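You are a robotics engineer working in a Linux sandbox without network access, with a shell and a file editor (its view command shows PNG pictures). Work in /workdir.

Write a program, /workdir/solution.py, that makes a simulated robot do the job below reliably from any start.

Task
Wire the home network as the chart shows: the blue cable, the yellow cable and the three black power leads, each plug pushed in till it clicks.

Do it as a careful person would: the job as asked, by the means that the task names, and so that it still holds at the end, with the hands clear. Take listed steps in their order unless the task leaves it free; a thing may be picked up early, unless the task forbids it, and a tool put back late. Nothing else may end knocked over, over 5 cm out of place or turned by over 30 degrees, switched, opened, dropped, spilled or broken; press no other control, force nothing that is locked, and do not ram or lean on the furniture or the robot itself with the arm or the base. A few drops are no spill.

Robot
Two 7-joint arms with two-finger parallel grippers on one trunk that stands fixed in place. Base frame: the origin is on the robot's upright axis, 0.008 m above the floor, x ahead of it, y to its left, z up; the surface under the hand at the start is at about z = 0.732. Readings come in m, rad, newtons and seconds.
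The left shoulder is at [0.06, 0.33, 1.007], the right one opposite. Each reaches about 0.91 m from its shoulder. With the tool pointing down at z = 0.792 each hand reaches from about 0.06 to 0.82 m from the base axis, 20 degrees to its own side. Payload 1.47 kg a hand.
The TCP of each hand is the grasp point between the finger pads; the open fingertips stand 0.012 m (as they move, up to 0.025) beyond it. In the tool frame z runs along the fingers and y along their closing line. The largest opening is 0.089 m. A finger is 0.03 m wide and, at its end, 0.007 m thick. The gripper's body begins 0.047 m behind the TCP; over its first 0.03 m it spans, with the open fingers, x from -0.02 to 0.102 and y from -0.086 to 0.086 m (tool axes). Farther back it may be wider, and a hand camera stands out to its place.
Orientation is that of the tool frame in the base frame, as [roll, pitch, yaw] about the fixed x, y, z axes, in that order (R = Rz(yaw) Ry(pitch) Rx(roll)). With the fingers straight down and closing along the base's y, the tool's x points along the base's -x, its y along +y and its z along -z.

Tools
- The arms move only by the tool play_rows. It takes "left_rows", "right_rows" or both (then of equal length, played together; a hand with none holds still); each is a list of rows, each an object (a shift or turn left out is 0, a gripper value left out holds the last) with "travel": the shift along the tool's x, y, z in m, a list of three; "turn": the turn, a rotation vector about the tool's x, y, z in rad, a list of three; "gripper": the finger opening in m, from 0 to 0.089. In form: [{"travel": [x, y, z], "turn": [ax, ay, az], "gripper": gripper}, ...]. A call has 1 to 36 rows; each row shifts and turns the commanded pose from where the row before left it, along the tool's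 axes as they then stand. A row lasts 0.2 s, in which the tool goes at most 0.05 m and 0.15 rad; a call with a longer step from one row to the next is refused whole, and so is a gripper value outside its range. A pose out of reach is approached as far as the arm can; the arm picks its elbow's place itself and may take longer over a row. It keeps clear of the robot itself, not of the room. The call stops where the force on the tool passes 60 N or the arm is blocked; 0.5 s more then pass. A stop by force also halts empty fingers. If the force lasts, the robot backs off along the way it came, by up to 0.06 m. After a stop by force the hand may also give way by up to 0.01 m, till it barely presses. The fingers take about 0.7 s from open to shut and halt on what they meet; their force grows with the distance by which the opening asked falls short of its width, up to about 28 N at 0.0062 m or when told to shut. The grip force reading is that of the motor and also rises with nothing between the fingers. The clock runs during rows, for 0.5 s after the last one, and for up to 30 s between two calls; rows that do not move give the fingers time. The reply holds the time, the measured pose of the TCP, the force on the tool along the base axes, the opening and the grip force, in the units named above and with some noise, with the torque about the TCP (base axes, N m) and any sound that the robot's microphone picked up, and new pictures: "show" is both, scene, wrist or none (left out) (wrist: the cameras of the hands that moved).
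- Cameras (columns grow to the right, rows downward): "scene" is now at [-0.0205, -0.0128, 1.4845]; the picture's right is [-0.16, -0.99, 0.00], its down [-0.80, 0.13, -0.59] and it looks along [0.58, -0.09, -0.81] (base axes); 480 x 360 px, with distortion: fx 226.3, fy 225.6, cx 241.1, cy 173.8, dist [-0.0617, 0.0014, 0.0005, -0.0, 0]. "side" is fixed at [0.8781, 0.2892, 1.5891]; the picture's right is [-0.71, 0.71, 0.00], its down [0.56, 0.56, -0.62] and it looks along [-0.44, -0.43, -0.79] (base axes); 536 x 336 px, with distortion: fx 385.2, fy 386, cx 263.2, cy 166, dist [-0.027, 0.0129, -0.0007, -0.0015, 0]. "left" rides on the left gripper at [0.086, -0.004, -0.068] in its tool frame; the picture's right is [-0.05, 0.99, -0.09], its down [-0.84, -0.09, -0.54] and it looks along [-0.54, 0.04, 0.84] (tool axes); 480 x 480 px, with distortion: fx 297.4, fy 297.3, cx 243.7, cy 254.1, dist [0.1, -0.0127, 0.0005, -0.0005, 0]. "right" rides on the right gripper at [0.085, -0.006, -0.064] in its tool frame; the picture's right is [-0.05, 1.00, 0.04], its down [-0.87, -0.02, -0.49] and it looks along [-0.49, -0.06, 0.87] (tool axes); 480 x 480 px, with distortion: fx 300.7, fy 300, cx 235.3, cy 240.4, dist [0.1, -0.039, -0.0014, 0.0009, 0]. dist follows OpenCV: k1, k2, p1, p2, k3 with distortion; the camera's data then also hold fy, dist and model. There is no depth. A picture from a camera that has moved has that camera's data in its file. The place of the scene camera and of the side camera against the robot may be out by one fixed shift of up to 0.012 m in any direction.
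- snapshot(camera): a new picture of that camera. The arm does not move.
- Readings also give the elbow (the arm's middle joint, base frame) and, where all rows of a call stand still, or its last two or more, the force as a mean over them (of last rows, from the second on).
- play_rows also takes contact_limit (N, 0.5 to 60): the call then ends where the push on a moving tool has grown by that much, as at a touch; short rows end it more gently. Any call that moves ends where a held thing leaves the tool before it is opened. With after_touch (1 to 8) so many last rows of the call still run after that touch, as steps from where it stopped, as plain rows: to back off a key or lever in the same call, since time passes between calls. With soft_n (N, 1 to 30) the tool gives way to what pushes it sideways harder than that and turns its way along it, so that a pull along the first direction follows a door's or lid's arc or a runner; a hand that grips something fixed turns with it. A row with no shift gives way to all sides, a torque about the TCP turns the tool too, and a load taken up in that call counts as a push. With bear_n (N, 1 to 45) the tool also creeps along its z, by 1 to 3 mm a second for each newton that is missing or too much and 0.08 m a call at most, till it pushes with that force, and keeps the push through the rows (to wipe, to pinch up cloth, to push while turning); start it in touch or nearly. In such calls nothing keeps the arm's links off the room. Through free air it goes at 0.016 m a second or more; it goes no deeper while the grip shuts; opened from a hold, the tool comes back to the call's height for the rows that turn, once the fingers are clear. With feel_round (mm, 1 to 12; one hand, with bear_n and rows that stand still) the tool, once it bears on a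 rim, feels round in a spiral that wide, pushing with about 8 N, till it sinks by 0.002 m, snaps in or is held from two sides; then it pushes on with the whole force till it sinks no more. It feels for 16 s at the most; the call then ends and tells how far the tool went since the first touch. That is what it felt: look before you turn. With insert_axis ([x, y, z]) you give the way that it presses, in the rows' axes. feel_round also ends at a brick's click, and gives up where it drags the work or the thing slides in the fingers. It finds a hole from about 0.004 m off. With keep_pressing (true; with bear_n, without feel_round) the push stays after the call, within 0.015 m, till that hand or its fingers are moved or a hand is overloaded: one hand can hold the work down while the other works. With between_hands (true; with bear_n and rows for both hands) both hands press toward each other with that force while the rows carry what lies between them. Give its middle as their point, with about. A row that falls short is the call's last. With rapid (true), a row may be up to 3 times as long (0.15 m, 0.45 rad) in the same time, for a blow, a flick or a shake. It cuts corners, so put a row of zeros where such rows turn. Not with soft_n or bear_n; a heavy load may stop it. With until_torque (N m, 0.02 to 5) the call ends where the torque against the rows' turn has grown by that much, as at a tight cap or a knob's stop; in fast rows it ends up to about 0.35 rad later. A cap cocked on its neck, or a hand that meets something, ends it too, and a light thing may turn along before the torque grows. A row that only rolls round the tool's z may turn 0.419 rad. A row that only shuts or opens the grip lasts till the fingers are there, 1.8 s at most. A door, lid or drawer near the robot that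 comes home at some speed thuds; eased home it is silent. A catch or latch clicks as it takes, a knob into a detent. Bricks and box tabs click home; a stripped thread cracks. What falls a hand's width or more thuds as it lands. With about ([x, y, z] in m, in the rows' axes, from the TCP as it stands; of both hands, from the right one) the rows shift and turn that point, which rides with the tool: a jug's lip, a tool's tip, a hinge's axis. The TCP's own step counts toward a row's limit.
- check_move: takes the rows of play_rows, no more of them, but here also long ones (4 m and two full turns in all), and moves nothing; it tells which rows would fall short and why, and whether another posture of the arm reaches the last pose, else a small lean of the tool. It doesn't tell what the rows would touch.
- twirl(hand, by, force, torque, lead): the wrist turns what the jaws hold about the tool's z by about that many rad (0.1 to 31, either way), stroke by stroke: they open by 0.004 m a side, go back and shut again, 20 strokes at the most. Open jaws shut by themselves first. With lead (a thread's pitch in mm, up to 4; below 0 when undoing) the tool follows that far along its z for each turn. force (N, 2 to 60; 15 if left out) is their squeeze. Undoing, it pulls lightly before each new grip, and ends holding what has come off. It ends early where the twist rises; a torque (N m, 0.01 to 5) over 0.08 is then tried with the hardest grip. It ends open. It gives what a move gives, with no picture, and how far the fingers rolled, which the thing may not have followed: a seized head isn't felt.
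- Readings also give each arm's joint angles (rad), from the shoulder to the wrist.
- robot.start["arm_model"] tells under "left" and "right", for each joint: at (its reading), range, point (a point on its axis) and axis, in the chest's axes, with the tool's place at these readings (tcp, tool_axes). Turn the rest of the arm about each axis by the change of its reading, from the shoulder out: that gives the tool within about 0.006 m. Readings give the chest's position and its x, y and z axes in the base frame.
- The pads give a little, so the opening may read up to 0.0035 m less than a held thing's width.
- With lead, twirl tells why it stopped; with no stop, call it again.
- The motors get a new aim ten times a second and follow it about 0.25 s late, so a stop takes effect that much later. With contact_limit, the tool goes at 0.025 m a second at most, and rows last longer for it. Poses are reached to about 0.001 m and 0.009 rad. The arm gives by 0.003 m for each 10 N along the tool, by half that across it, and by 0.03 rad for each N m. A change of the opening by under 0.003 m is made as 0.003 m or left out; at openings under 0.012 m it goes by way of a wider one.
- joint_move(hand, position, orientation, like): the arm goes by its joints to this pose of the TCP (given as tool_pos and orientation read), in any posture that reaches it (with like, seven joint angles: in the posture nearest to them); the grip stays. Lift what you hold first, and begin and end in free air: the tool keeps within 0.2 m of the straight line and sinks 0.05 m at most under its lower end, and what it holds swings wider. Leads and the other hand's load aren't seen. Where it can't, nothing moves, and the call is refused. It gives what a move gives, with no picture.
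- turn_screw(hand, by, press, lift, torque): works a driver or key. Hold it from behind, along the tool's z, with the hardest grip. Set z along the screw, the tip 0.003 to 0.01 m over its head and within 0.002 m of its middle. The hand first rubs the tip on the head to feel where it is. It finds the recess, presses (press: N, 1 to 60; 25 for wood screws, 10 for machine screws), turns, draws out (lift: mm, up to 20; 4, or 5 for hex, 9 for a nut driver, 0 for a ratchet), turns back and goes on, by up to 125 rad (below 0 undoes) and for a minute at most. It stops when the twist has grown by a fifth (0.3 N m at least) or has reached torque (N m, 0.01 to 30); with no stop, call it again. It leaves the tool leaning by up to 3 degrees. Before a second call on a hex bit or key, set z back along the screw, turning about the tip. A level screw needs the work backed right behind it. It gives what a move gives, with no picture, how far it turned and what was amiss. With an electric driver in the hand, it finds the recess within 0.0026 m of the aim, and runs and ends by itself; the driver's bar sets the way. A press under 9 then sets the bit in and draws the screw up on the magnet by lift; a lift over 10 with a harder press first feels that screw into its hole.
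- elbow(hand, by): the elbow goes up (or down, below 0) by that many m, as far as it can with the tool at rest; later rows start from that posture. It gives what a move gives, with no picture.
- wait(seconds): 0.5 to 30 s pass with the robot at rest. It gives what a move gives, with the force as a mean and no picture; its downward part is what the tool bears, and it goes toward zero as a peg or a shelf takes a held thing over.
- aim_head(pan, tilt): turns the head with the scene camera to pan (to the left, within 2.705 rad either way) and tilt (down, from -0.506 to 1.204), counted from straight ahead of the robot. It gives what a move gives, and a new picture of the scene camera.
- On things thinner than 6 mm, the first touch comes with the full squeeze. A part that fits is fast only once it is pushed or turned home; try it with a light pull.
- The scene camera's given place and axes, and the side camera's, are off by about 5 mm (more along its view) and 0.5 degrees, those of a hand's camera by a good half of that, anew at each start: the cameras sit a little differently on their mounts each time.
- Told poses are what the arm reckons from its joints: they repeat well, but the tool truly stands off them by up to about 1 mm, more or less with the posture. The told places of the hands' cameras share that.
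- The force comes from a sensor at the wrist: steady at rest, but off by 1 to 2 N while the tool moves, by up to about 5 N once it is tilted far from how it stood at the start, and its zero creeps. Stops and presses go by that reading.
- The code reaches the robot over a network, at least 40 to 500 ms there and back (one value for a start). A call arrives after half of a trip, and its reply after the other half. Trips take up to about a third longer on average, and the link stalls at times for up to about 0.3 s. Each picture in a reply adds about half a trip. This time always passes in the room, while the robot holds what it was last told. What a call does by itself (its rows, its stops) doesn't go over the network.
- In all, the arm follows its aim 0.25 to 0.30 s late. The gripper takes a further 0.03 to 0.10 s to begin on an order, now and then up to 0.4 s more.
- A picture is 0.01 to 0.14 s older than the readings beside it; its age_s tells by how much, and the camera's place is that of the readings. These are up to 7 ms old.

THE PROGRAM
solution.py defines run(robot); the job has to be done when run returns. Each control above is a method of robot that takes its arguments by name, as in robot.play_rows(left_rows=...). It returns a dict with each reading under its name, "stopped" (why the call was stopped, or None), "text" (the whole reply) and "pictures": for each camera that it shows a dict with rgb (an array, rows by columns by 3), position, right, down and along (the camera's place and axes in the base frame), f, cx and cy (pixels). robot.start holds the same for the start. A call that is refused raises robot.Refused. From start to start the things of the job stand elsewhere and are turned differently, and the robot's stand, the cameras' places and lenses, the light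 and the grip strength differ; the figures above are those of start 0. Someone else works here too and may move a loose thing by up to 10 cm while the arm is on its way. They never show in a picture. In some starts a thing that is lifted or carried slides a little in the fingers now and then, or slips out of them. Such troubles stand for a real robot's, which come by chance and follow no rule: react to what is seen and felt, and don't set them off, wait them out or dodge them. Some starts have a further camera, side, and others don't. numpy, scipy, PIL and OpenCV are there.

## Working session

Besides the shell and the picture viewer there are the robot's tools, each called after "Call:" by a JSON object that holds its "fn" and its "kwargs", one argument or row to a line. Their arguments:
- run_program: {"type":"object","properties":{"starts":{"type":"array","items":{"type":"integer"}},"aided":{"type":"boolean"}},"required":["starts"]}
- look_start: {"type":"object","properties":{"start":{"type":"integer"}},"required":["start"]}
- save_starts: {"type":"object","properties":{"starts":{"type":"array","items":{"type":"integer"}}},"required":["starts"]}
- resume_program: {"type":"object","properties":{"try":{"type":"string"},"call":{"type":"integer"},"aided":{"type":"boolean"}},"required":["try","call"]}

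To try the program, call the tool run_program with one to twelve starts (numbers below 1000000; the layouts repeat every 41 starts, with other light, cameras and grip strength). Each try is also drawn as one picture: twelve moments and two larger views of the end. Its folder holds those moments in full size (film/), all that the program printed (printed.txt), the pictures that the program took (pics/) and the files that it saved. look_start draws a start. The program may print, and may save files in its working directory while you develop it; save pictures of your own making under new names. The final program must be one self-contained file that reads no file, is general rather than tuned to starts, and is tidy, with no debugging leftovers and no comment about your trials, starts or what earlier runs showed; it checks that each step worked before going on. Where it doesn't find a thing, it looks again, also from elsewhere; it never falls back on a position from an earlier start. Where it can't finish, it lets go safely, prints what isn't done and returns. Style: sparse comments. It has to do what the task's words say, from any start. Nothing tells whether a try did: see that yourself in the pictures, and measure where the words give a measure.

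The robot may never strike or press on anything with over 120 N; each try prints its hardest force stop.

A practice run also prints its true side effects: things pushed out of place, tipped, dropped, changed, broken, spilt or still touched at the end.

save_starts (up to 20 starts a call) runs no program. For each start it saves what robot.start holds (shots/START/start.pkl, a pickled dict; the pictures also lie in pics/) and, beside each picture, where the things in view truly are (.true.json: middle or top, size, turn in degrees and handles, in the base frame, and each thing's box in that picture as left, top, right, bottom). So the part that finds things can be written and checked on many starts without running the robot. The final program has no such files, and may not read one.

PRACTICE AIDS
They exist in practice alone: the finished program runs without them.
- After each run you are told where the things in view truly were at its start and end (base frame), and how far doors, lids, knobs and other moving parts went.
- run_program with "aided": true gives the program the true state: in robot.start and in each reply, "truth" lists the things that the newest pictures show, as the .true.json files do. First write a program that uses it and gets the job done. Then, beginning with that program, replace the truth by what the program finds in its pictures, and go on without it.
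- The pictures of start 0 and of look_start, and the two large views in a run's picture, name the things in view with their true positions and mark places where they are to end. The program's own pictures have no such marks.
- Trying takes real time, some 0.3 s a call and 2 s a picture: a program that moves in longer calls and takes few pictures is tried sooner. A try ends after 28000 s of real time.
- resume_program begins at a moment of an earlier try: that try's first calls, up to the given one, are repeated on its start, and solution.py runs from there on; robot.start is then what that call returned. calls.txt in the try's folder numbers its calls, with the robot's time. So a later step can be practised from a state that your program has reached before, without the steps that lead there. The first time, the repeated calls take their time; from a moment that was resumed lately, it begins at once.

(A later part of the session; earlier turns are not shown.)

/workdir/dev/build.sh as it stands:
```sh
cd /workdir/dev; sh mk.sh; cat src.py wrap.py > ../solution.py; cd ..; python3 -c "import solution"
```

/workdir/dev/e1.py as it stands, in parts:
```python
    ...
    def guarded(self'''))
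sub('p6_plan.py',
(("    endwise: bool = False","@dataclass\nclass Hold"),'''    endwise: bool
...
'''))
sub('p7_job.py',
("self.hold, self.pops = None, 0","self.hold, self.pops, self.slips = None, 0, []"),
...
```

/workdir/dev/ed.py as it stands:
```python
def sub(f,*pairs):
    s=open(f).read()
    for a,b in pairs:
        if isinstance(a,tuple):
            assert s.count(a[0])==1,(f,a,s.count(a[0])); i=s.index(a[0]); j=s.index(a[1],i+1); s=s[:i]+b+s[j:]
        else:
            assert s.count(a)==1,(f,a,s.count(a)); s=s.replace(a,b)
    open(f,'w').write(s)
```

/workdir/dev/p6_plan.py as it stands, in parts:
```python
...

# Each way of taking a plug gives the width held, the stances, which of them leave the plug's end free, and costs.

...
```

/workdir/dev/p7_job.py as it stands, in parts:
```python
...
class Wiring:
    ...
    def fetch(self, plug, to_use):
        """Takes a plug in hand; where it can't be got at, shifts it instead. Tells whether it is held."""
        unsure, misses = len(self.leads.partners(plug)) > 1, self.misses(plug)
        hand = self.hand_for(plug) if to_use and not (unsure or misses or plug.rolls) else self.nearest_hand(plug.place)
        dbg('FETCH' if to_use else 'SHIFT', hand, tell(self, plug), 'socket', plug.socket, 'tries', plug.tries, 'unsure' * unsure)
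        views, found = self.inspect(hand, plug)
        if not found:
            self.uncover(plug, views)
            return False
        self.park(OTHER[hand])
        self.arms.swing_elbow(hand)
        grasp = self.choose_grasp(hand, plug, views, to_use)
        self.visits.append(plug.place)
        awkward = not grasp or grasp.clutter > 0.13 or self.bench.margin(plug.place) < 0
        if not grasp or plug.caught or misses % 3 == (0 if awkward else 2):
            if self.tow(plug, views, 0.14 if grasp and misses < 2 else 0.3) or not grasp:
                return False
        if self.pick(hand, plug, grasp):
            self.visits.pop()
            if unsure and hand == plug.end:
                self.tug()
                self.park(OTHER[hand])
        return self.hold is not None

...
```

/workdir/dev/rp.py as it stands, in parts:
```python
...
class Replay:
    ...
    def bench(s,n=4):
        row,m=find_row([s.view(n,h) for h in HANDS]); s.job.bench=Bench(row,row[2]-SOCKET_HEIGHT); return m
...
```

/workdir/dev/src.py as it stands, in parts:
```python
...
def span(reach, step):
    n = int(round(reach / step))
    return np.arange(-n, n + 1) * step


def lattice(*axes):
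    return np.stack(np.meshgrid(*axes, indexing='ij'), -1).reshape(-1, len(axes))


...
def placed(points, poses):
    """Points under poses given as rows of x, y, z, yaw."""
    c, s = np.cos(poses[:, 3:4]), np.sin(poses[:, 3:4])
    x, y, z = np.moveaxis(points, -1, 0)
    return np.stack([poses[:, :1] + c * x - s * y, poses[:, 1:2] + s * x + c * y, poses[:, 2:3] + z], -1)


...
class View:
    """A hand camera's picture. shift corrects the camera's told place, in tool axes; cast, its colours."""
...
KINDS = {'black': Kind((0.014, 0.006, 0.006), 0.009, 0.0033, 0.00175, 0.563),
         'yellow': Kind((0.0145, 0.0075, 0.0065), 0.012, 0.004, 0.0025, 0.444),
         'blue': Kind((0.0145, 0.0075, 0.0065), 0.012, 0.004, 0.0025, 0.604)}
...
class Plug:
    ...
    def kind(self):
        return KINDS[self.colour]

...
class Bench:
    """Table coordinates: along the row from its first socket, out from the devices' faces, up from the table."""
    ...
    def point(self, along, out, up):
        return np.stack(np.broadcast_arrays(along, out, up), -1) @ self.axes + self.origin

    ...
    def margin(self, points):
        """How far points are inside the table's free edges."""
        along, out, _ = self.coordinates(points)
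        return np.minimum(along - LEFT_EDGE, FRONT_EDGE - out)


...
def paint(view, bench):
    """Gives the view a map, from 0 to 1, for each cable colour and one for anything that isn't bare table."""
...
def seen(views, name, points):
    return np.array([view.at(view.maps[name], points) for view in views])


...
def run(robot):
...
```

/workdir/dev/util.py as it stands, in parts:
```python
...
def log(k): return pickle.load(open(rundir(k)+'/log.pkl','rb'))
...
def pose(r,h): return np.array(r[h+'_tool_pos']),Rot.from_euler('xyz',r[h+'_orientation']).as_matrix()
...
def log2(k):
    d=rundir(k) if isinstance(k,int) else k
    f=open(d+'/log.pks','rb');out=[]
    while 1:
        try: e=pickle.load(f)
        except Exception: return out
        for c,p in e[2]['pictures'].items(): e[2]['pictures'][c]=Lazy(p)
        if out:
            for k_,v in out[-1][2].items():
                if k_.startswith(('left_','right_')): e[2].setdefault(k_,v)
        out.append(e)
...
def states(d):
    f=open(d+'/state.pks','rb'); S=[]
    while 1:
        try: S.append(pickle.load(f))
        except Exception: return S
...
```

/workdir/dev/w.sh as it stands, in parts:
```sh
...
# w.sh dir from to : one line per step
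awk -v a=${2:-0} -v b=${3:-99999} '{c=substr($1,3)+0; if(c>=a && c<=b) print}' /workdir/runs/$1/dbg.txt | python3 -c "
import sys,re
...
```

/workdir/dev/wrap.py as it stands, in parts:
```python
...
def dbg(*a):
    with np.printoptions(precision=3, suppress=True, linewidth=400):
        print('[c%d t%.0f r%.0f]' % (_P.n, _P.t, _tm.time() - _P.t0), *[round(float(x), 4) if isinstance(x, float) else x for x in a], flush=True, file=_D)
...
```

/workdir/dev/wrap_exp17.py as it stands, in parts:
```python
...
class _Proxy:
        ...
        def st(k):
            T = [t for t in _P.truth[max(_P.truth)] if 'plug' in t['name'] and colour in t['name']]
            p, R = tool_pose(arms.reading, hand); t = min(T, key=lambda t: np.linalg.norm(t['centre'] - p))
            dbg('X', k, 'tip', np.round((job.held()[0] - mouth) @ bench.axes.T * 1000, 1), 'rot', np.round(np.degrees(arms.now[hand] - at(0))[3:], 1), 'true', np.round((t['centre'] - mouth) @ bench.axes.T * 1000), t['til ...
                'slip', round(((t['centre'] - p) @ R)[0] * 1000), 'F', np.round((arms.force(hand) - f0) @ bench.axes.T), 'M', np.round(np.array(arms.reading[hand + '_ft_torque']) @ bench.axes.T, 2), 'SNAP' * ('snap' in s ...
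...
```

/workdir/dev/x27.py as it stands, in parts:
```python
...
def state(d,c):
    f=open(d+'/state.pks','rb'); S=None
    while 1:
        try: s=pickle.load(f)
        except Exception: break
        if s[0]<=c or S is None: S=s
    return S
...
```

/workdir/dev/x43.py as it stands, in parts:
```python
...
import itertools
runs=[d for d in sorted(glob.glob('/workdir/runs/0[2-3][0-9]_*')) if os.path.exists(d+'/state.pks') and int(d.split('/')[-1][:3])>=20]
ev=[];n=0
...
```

```bash
cd /workdir/dev; sed -n 1,49p p5_arms.py; sed -n 62,169p p5_arms.py
```

```text
# ---------------------------------------------------------------- arms

TIP = np.array([0, 0, 0.0246])
EASY_POSTURE = np.array([-1.0, 0.45, 1.2, 2.0, -0.3, 1.3, -2.5])
REACH = 0.628                           # from the shoulder to the wrist
ELBOW_OUT, ELBOW_UP = 0.68, 0.35        # outward from its highest place


class Arms:
    """Moves the hands through stances and keeps the latest readings."""

    def __init__(self, robot):
        self.robot = robot
        self.reading, self.sounds = {}, ''
        self.now = {hand: np.zeros(6) for hand in HANDS}
        self.take(robot.start)
        self.shoulder = {hand: np.add(robot.start['chest position'], robot.start['arm_model'][hand]['point'][0])
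                         for hand in HANDS}
        self.shift, self.cast, self.eye, self.fits = {}, {}, {}, {hand: [] for hand in HANDS}
        for hand in HANDS:
            self.calibrate(hand)

    def take(self, reply):
        self.reading = {**{k: v for k, v in self.reading.items() if k.startswith(('left_', 'right_'))}, **reply}
        self.sounds += str(reply.get('heard') or '')
        for hand in HANDS:
            self.locate(hand, self.now[hand][3])

    def locate(self, hand, near_yaw):
        point, axes = tool_pose(self.reading, hand)
        yaw, lean, pitch = Rotation.from_matrix(axes @ FINGERS_DOWN).as_euler('ZXY')
        self.now[hand] = np.r_[point, near_yaw + wrap(yaw - near_yaw), -pitch, lean]

    def call(self, name, **arguments):
        self.take(getattr(self.robot, name)(**arguments))

    def opening(self, hand):
        return self.reading[hand + '_grip_width']

    def force(self, hand):
        return np.array(self.reading[hand + '_contact_force'])

    def pictured(self, hand):
        if hand not in (self.reading.get('pictures') or {}):
            self.call('snapshot', camera=hand)
        return self.reading


    def stretch(self, hand, stances):
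        """The share of the arm's comfortable reach that stances take."""
        down = tool_axes(*stances[..., 3:].T)[..., 2]
        arm = stances[..., :3] - 0.15 * down - self.shoulder[hand]
        along = (arm * down).sum(-1)
        return np.hypot(along, np.sqrt((arm * arm).sum(-1) - along ** 2) - 0.076) / REACH

    def strain(self, hand, stances, most=0.98):
        """Grows from 0 for stances too far from the shoulder or too near it."""
        stretch = self.stretch(hand, stances)
        return 10 * np.abs(stretch - np.clip(stretch, 0.34, most))

    def in_reach(self, hand, one, least=0.0):
        """The stance, moved toward the shoulder or away from it as far as the arm needs to get there easily."""
        inward, stretch = unit((self.shoulder[hand] - one[:3]) * [1, 1, 0]), self.stretch(hand, one)
        return moved(one, inward * REACH * (stretch - np.clip(stretch, least, 0.975)))

    def rows(self, hand, way, step, swing=0.125):
        rows, last = [], self.now[hand]
        for goal in way:
            change = goal - last
            count = max(np.linalg.norm(change[:3]) / step, (np.hypot(*change[3:5]) + abs(change[5])) / swing, 1)
            for here in np.linspace(last, goal, int(np.ceil(count)) + 1)[1:]:
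                axes = tool_axes(*last[3:])
                rows.append({'travel': ((here - last)[:3] @ axes).tolist(),
                             'turn': Rotation.from_matrix(axes.T @ tool_axes(*here[3:])).as_rotvec().tolist()})
                last = here
        return rows

    def move(self, ways, step=0.045, opening=None, look=False, **options):
        """Plays each hand's way, all at once, and tells whether they got to its end."""
        rows = {hand: self.rows(hand, way, step) for hand, way in ways.items()}
        yaws = {hand: (self.now[hand][3] + way[-1][3]) / 2 for hand, way in ways.items()}
        count = max(map(len, rows.values())) + look
        for hand in rows:
            rows[hand] += [{} for _ in range(count - len(rows[hand]))]
            if opening is not None:
                rows[hand][0]['gripper'] = opening
        for first in range(0, count, 36):
            show = {'show': 'wrist'} if look and first + 36 >= count else {}
            self.call('play_rows', **{h + '_rows': r[first:first + 36] for h, r in rows.items()}, **show, **options)
            arrived = not self.reading['stopped'] and 'out of reach' not in self.reading['text']
            if not arrived:
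                break
        for hand, yaw in yaws.items():
            self.locate(hand, yaw)
        return arrived

    def swing_elbow(self, hand, angle=ELBOW_OUT):
        """Tells whether it was moved. Too far out, it jams near the body; over the top, it winds the arm up."""
        arm = unit(backed(self.now[hand], 0.15)[:3] - self.shoulder[hand])
        top, elbow = unit(UP - arm[2] * arm), self.reading[hand + '_elbow'] - self.shoulder[hand]
        high, out = elbow @ top, elbow @ np.cross(top, arm) * SIDE[hand]
        by = (np.hypot(high, out) * np.cos(angle) - high) * top[2]
        if by > 0.02 or by < -0.02 and out > 0:
            with suppress(self.robot.Refused):
                self.call('elbow', hand=hand, by=float(by))
                dbg('elbow', hand, by, 'from', np.arctan2(out, high), np.array(self.reading[hand + '_joint angles']))
                return True
        return False

    def made_room(self, hand, report):
        """Raises the elbow if a report says that the arm would meet the body."""
        return "robot's body" in report['text'] and self.swing_elbow(hand, ELBOW_UP)

    def begin_turn(self, hand, way):
        """Goes halfway through a way's long turn, if it has one, and brings the elbow back. Returns the rest."""
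        corners = np.array([self.now[hand], *way])
        turns = np.abs(np.diff(corners[:, 3]))
        leg = turns.argmax()
        if turns[leg] < 1 or not self.move({hand: [*way[:leg], corners[leg:leg + 2].mean(0)]}):
            return way
        self.swing_elbow(hand)
        return way[leg:]

    def reaches(self, hand, way):
        for _ in range(2):
            report = self.robot.check_move(**{hand + '_rows': self.rows(hand, way, 0.15, 0.4)[:36]})
            if not self.made_room(hand, report):
                break
        return 'fall short' not in report['text']

    def guarded(self, hand, way, step, force):
        """Moves one hand till the push on it has grown by the force. Tells whether it got to the way's end."""
        corners = np.array([self.now[hand], *way])
        arrived = self.move({hand: way}, step, contact_limit=force)
        if arrived or not self.made_room(hand, self.reading):
            return arrived
        away = np.linalg.norm(corners - self.now[hand], axis=1)
        leg = (away[:-1] + away[1:] - np.linalg.norm(np.diff(corners, axis=0), axis=1)).argmin()
        return self.move({hand: way[leg:]}, step, contact_limit=force)

    def grip(self, hand, opening):
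        self.call('play_rows', **{hand + '_rows': [{'gripper': opening}]})
        return self.opening(hand)

    def reset(self, hand):
        self.call('joint_move', hand=hand, position=[0.4, SIDE[hand] * 0.3, 1.1], orientation=[np.pi, 0, np.pi],
                  like=EASY_POSTURE.tolist())
        self.locate(hand, 0.0)

    def ease(self, hand):
        """Brings an arm whose joints have wandered back to an easy posture."""
        off = np.abs(self.reading[hand + '_joint angles'] - EASY_POSTURE)
        if (off > [0.75, 0.65, 0.8, 1.0, 0.8, 0.65, 0.45]).any():
            with suppress(self.robot.Refused):
                self.reset(hand)
```

```bash
cd /workdir/dev; cat > x44.py <<'E'
from util import *
from src import *
import re,subprocess,sys
runs=[d for d in sorted(glob.glob('/workdir/runs/0[2-3][0-9]_*')) if os.path.exists(d+'/state.pks') and os.path.exists(d+'/log.pks') and int(d.split('/')[-1][:3])>=22]
n=0;out=[]
for d in runs[int(sys.argv[1])::2]:
    S=states(d)
    if len(S)<6: continue
    L=log2(d); st=S[0]; b=Bench(st[1],st[2])
    W={int(l.split()[0][1:]):l for l in subprocess.run(['./w.sh',d.split('/')[-1]],capture_output=True,text=True).stdout.split('\n') if l.startswith('c')}
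    for l in open(d+'/dbg.txt'):
        m=re.match(r'\[c(\d+) .*\] inspect ([alu])\d\((-?\d+),(-?\d+),(-?\d+),(-?\d+) ',l)
        if not m: continue
        c=int(m[1]); col={'a':'black','l':'yellow','u':'blue'}[m[2]]; s,o,u,y=map(int,m.groups()[2:])
        V=[paint(View(L[i][2],h,st[5][h],st[6][h]),b) for i in range(c-2,c+1) for h in L[i][2]['pictures']]
        if not V: continue
        n+=1
        half=KINDS[col].half; side=half[1]+np.array([.002,.004,.006])
        P=placed(lattice(span(.018,.002)-.004,np.r_[side,-side],[-.003,.004,.011]),np.r_[b.point(s/1e3,o/1e3,u/1e3),np.radians(y)+b.yaw][None])
        v=max(np.nan_to_num(np.fmin.reduce(seen(V,k,P),0)).reshape(-1,3).max(1).mean() for k in('yellow','blue') if k!=col)
        if v>.04:
            w=W[max(k for k in W if k<=c)]
            w=re.sub(r' JOINT_MOVE|ERR [-0-9. ]* t\d+ |\([-0-9,]*\)','',w); w=re.sub(r' p14.*OK',' OK',w)
            print('%.2f'%v,d.split('/')[-1].replace('_start',' '),w[:100])
print(n)
E
python3 x44.py 0 > /tmp/a0 & python3 x44.py 1 > /tmp/a1; wait; sort -n /tmp/a0 /tmp/a1
```

```text
0.04 024 62 c220 F r a3->7 g1/.017 OK
0.04 026 65 c29 S l a2->8 g0/.047 END lay(150,100,69 c0.01)
0.04 036 1570 c29 S r a3->7 g0/.009 END lay(600,90,-62 c0.00)
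0.05 022 108 c325 F l u8->4 g0/.014 lay(135,250,81 c0.00)
0.05 022 108 c47 S r a5->9 g0/.001 END lay(705,110,-90 c0.00)
0.05 022 120 c375 F r a1!->9 g0/.015 lay(195,130,60 c0.00)
0.05 023 63 c364 F l u8->4 g1/.041 OK
0.05 024 44 c335 F l u8->4 g1/.053 OK
0.05 024 57 c508 F l u8->4 g1/.051 SNAG SNAG
0.05 024 61 c270 F r l7!->2 g0/.014 lay(375,230,-113 c0.00)
0.05 025 98 c500 F l u8->4 g0/.000 tow0.0636/0.1037 pinch0.0043 <thud>
0.05 026 72 c59 S r a5->7 g0/.023 END lay(555,120,-82 c0.00)
0.05 036 709 c31 S r a1->7 g0/.015 END lay(600,100,-64 c0.00)
0.06 023 66 c392 F l u8->4 g0/.000 tow0.1247/0.0051 pinch0.0044
0.06 025 91 c304 F l l7->2 g0/.000 short0.0008 spare-0.0010 END lay(360,240,-89 c0.00)
0.06 026 48 c321 F l u8->4 g0/.034 tow0.118/0.0362 pinch0.004
0.06 029 498 c163 F l a0->8 g1/.000 OK
0.06 036 719 c446 F l u8->4 g1/.061 tow0.1026/0.0043 pinch0.0043
0.07 022 112 c366 F l u8->4 g1/.081 short0.0037 spare0.0002 OK
0.07 023 45 c60 F r a3->6 g0/.006 END lay(465,180,-86 c0.02)
0.07 024 70 c439 F l u8->4 g1/.085 OK
0.07 024 73 c48 S r a5->7 g0/.015 END lay(600,160,-88 c0.00) SHORT SHORT SNAG SHORT SHORT SHORT SHORT SHORT SHOR
0.07 025 73 c49 S r a5->7 g0/.015 END lay(660,150,-88 c0.00)
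0.07 030 334 c221 F l l6->1 g0/.000 short0.0008 spare-0.0010 END lay(60,190,79 c0.00)
0.07 036 1570 c49 S r a5->6 g0/.011 END lay(510,80,-59 c0.00)
0.07 036 709 c52 S r a5->6 g0/.015 END lay(510,80,-57 c0.00)
0.07 036 718 c146 F l a0->0 g1/.022 OK
0.07 039 1570 c49 S r a5->6 g0/.018 END lay(510,80,-60 c0.00)
0.07 039 73 c49 S r a5->7 g0/.013 END lay(705,170,-89 c0.00)
0.08 022 117 c412 F l u8->4 g0/.036 lay(105,200,95 c0.00) SNAG SNAG
0.08 022 118 c29 S r a5->9 g0/.015 END lay(660,110,-73 c0.00)
0.08 023 63 c344 F l u8->4 g0/.005 tow0.111/0.0594 pinch0.0
0.08 024 50 c186 F l l6->1 g0/.000 short0.0009 spare-0.0009 END lay(105,170,92 c0.00)
0.08 024 54 c29 S l a4->0 g0/.011 END PAIRS1 lay(-15,100,84 c0.00)
0.08 024 70 c340 F r a3->7 g0/.010 lay(645,90,-49 c0.00)
0.08 026 48 c294 F l u8->4 g1/.110 SNAG SNAG
0.08 026 71 c57 S r a5->6 g0/.022 END lay(615,80,-65 c0.00)
0.09 022 117 c469 F l u8->4 g0/.024 tow0.1191/0.0099 pinch0.004
0.09 024 61 c248 F l l7!->2 g1/.133 tow0.1194/0.1194 pinch0.0022
0.09 025 91 c464 F l u8->4 g1/.133 tow0.047/0.0667 pinch0.0041
0.09 039 719 c353 F l u8->4 g0/.014 tow0.1904/0.0769 pinch0.0043
0.10 023 51 c395 F l u8->4 g0/.000 short0.0005 spare-0.0014 END lay(105,200,89 c0.00)
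0.10 024 52 c273 F l u8->4 g0/.029 lay(135,250,86 c0.00)
0.10 025 78 c242 F r a1->9 g0/.000 END lay(270,220,-101 c0.00)
0.10 036 723 c46 S r a5->9 g0/.009 END lay(720,110,-89 c0.00)
0.10 039 85 c474 F r u9!->10 g1/.081 short0.0010 spare-0.0019 lay(270,260,-108 c0.00)
0.11 022 130 c325 F l u8->4 g0/.058 lay(165,210,65 c0.00)
0.11 022 83 c50 F r a1->6 g1/.085 OK
0.11 024 70 c270 F r l7->2 g0/.016 lay(390,190,-102 c0.00)
0.11 025 50 c239 F l l7->2 g0/.000 short0.0004 spare-0.0009 END lay(420,150,-90 c0.00)
0.11 025 86 c340 F l u8->4 SHORT g0/.016 lay(135,260,106 c0.00)
0.11 025 89 c356 F l u8->4 g0/.011 lay(135,220,102 c0.00)
0.11 025 91 c29 S r a1->7 g0/.037 END PAIRS1 lay(660,120,-85 c0.00)
0.11 036 703 c243 F l l6->1 g0/.000 short0.0007 spare-0.0009 END lay(120,190,99 c0.00)
0.12 025 78 c260 F r a1->9 g0/.034 lay(285,230,-101 c0.00)
0.12 025 86 c67 F r a5->6 g0/.010 END lay(600,160,-110 c0.02)
0.12 025 89 c311 F l u8->4 g0/.015 tow0.1977/0.0825 pinch0.0044
0.12 025 98 c424 F r a1->7 g0/.054 short0.0036 spare0.0004 lay(510,150,-83 c0.00)
0.12 026 48 c360 F l u8->4 g0/.069 lay(180,200,64 c0.00)
0.12 026 67 c28 S l a4->8 g0/.015 END lay(150,110,84 c0.00)
0.13 022 112 c255 F l l7->2 g0/.005 lay(360,190,-101 c0.04)
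0.13 023 58 c306 F l u8->4 g1/.076 OK
0.13 024 61 c86 S r l7->2 g0/.125 lay(375,240,-113 c0.00)
0.13 024 70 c293 F r l7->2 g0/.000 short0.0013 spare-0.0009 END lay(330,260,-93 c0.00)
0.13 025 78 c298 F r a1->9 g0/.000 END lay(300,220,-103 c0.00)
0.13 026 48 c344 F l u8->4 g0/.030 short0.0060 spare-1.0000
0.14 023 51 c28 S l a2->5 g0/.067 short0.0101 spare-1.0000
0.14 023 51 c72 S l a2->8 g0/.034 END lay(150,80,79 c0.00)
0.14 023 56 c193 F l l7->2 g0/.000 short0.0007 spare-0.0011 END lay(405,180,-103 c0.00)
0.14 025 78 c316 F r a1->9 g0/.090 short0.0031 spare-0.0001 lay(285,220,-102 c0.00)
0.14 030 539 c288 F r l7->2 g0/.000 short0.0006 spare-0.0015 END lay(390,180,-87 c0.00)
0.14 039 1393 c312 F l u8!->4 g1/.127 tow0.2142/0.1151 pinch0.0042
0.15 024 73 c258 F r l7->2 g0/.000 short0.0009 spare-0.0010 END lay(405,180,-103 c0.00)
0.15 025 50 c403 F l u8->4 g0/.016 short0.0036 spare0.0002 lay(150,230,69 c0.00)
0.15 025 78 c280 F r a1->9 g0/.000 END lay(300,230,-100 c0.00)
0.15 039 539 c290 F l l7->2 g1/.111 OK
0.16 024 70 c218 F l l6->1 g0/.000 short0.0003 spare-0.0009 END lay(75,200,76 c0.00)
0.17 022 112 c55 S r a5->6 g0/.028 END lay(615,80,-63 c0.01)
0.17 024 57 c398 F r a1->7 g0/.000 END lay(510,130,-95 c0.00)
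0.17 030 498 c219 F l l7->2 g0/.000 short0.0004 spare-0.0010 END lay(375,180,-90 c0.00)
0.17 036 1352 c79 S r a5->9 g0/.024 END lay(735,90,-72 c0.00)
0.18 022 108 c28 S l a4->8 g0/.004 END lay(150,110,83 c0.00)
0.18 025 78 c337 F r a1->9 g1/.187 tow0.047/0.047 pinch0.0029
0.18 039 1434 c351 F l u8->4 g1/.034 short0.0045 spare0.0002 lay(120,220,85 c0.00) <pop> UNSEATED
0.19 022 117 c178 F l a0->0 g1/.138 tow0.0465/0.0465 pinch0.0027
0.19 026 65 c128 F r a2->8 g0/.000 END lay(195,80,60 c0.00)
0.19 029 498 c239 F l l6->1 g0/.000 short0.0005 spare-0.0010 END lay(60,200,76 c0.00)
0.19 036 723 c379 F l u8->4 g1/.097 OK
0.19 036 763 c29 S r a5->7 g0/.005 END lay(570,170,-74 c0.00)
0.19 039 98 c336 F r a1->7 g0/.000 lay(510,130,-79 c0.00)
0.20 039 334 c241 F l l7->2 g0/.000 short0.0007 spare-0.0010 END lay(375,180,-86 c0.00)
0.21 025 85 c235 F r l7->2 g1/.085 OK
0.21 030 539 c242 F l l6->1 g0/.000 short0.0007 spare-0.0018 END lay(120,200,101 c0.00)
0.22 022 121 c300 F r l7->2 g0/.003 short0.0009 spare-0.0016 END lay(360,250,-100 c0.00)
0.22 023 121 c29 S r a5->7 g0/.020 STOP:n row 1 (right hand): the held thing left short0.0003 spare-0.0280
0.22 023 121 c44 S r a5->7 g0/.035 END PAIRS1 lay(630,80,-87 c0.00)
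0.22 024 55 c48 S r a5->7 g0/.029 END lay(615,150,-113 c0.00)
0.22 025 81 c337 F l u8->4 g1/.159 tow0.1113/0.0111 pinch0.0043
0.22 029 539 c187 F l l6->1 g0/.000 short0.0008 spare-0.0010 END lay(60,200,83 c0.00)
0.23 022 112 c131 F l a4->8 g0/.000 END lay(150,250,91 c0.00)
0.23 023 129 c251 F l l7->2 g0/.000 short0.0006 spare-0.0013 END lay(375,190,-87 c0.01)
0.23 029 457 c230 F l l7->2 g1/.142 tow0.1591/0.1657 pinch0.0044
0.23 029 539 c234 F l l7->2 g1/.157 tow0.1033/0.1033 pinch0.0045
0.23 030 162 c29 S r a5->7 g0/.034 END PAIRS1 lay(585,180,-106 c0.00)
0.23 039 539 c271 F l l7->2 g0/.000 STOP:n row 1 (left hand): the held thing left  short0.0005 spare-0.0290
0.24 022 112 c116 F r a4->8 g0/.000 SHORT shortinf spare-1.0000 SHORT
0.24 022 121 c29 S r a5->7 g0/.034 END PAIRS1 lay(615,80,-59 c0.00)
0.24 024 50 c29 S r a1->7 g0/.053 END PAIRS1 lay(615,120,-85 c0.00)
0.24 025 50 c29 S r a1->7 g0/.053 END PAIRS1 lay(615,120,-85 c0.00)
0.24 025 91 c325 F l l7->2 g0/.000 short0.0010 spare-0.0010 END lay(375,200,-88 c0.00)
0.24 039 1352 c430 F l u8->4 g1/.138 tow0.0556/0.0613 pinch0.0044
0.24 039 85 c231 F r l7->2 g1/.085 p14:-6 F12:20 lay(405,130,-89 c0.00) haul
0.26 023 75 c99 F l a0->5 g0/.000 END lay(15,170,87 c0.00)
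0.26 025 98 c263 F r l7->2 g0/.000 short0.0003 spare-0.0011 END lay(360,240,-99 c0.00)
0.26 036 723 c28 S l a4->8 g0/.056 END lay(165,90,61 c0.00)
0.27 023 66 c29 S r a5->7 g0/.015 END lay(570,170,-77 c0.00)
0.27 024 50 c227 F l l6->1 g0/.000 short0.0011 spare-0.0021 END lay(105,180,94 c0.00)
0.27 026 47 c241 F l l7->2 g1/.158 tow0.1033/0.1033 pinch0.0044
0.27 026 72 c214 F l l7->2 g0/.050 short0.0006 spare-0.0014 END lay(390,150,-105 c0.00)
0.27 039 621 c241 F l l7->2 g0/.000 short0.0012 spare-0.0009 END lay(390,190,-91 c0.01)
0.28 023 51 c230 F l l7->2 g1/.152 tow0.0476/0.4429 pinch0.0036
0.28 029 334 c225 F l l6->1 g0/.000 short0.0008 spare-0.0018 END lay(90,200,93 c0.00)
0.29 022 121 c264 S l a0->8 g0/.005 END lay(120,230,93 c0.00)
0.29 026 71 c117 F r a2->8 g0/.000 END lay(135,260,91 c0.00)
0.29 029 457 c211 F l l7->2 g0/.000 STOP:n row 1 (left hand): the held thing left  short0.0014 spare-0.0290
0.29 030 621 c235 F l l7->2 g0/.000 short0.0007 spare-0.0014 END lay(375,180,-91 c0.00)
0.30 022 117 c245 F l l7->2 g0/.000 STOP:n row 1 (left hand): the held thing left  short0.0007 spare-0.0290
0.30 022 117 c261 F l l7->2 g1/.174 p14:-2 F12:0 F12:0 F12:-0 lay(405,120,-86 c0.00)
0.32 022 121 c319 F l l7->2 g0/.000 short0.0006 spare-0.0009 END lay(285,200,-99 c0.01)
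0.33 036 714 c222 F l l7->2 g0/.000 short0.0004 spare-0.0014 END lay(390,160,-71 c0.00)
0.34 024 57 c305 F r l7->2 g0/.000 short0.0005 spare-0.0009 END lay(360,250,-98 c0.00)
0.37 024 70 c30 S l a2->5 g0/.017 END lay(-15,130,82 c0.00)
0.38 022 121 c283 F l l7->2 SHORT SHORT g0/.007 SHORT shortinf spare-1.0000 SHORT
806
807
```

```bash
cd /workdir/dev; cat > /tmp/e.py <<'E'
from ed import sub
sub('p6_plan.py',
("""# Each way of taking a plug gives""",'''def nestled(views, plug):
    """Whether another cable's thick cord lies against a plug's sides, so that the fingers would take it along."""
    side = plug.kind.half[1] + np.array([0.002, 0.004, 0.006])
    points = placed(lattice(span(0.018, 0.002) - 0.004, np.r_[side, -side], [-0.003, 0.004, 0.011]), plug.pose[None])
    shown = [np.fmin.reduce(seen(views, colour, points), 0) for colour in {'yellow', 'blue'} - {plug.colour}]
    return np.nan_to_num(shown).max(0).reshape(-1, 3).max(1).mean() > 0.16


# Each way of taking a plug gives'''))
sub('p7_job.py',
("""        awkward = not grasp or grasp.clutter > 0.13 or self.bench.margin(plug.place) < 0
""","""        awkward = (not grasp or grasp.clutter > 0.13 or self.bench.margin(plug.place) < 0
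                   or not grasp.endwise and nestled(views, plug))
        if grasp and not grasp.endwise and nestled(views, plug): dbg('NESTLED')  # dbg
"""))
sub('w.sh',("'AWAY',","'AWAY','NESTLED',"))
E
PYTHONPATH=.:$PYTHONPATH python3 /tmp/e.py && sh build.sh && echo ok; python3 -c "
for l in (3,40,6,12,16,7,35,31,26,39): print(l,[n for n in range(2000,2130) if n%41==l])"
```

```text
ok
3 [2012, 2053, 2094]
40 [2008, 2049, 2090]
6 [2015, 2056, 2097]
12 [2021, 2062, 2103]
16 [2025, 2066, 2107]
7 [2016, 2057, 2098]
35 [2003, 2044, 2085, 2126]
31 [2040, 2081, 2122]
26 [2035, 2076, 2117]
39 [2007, 2048, 2089]
```

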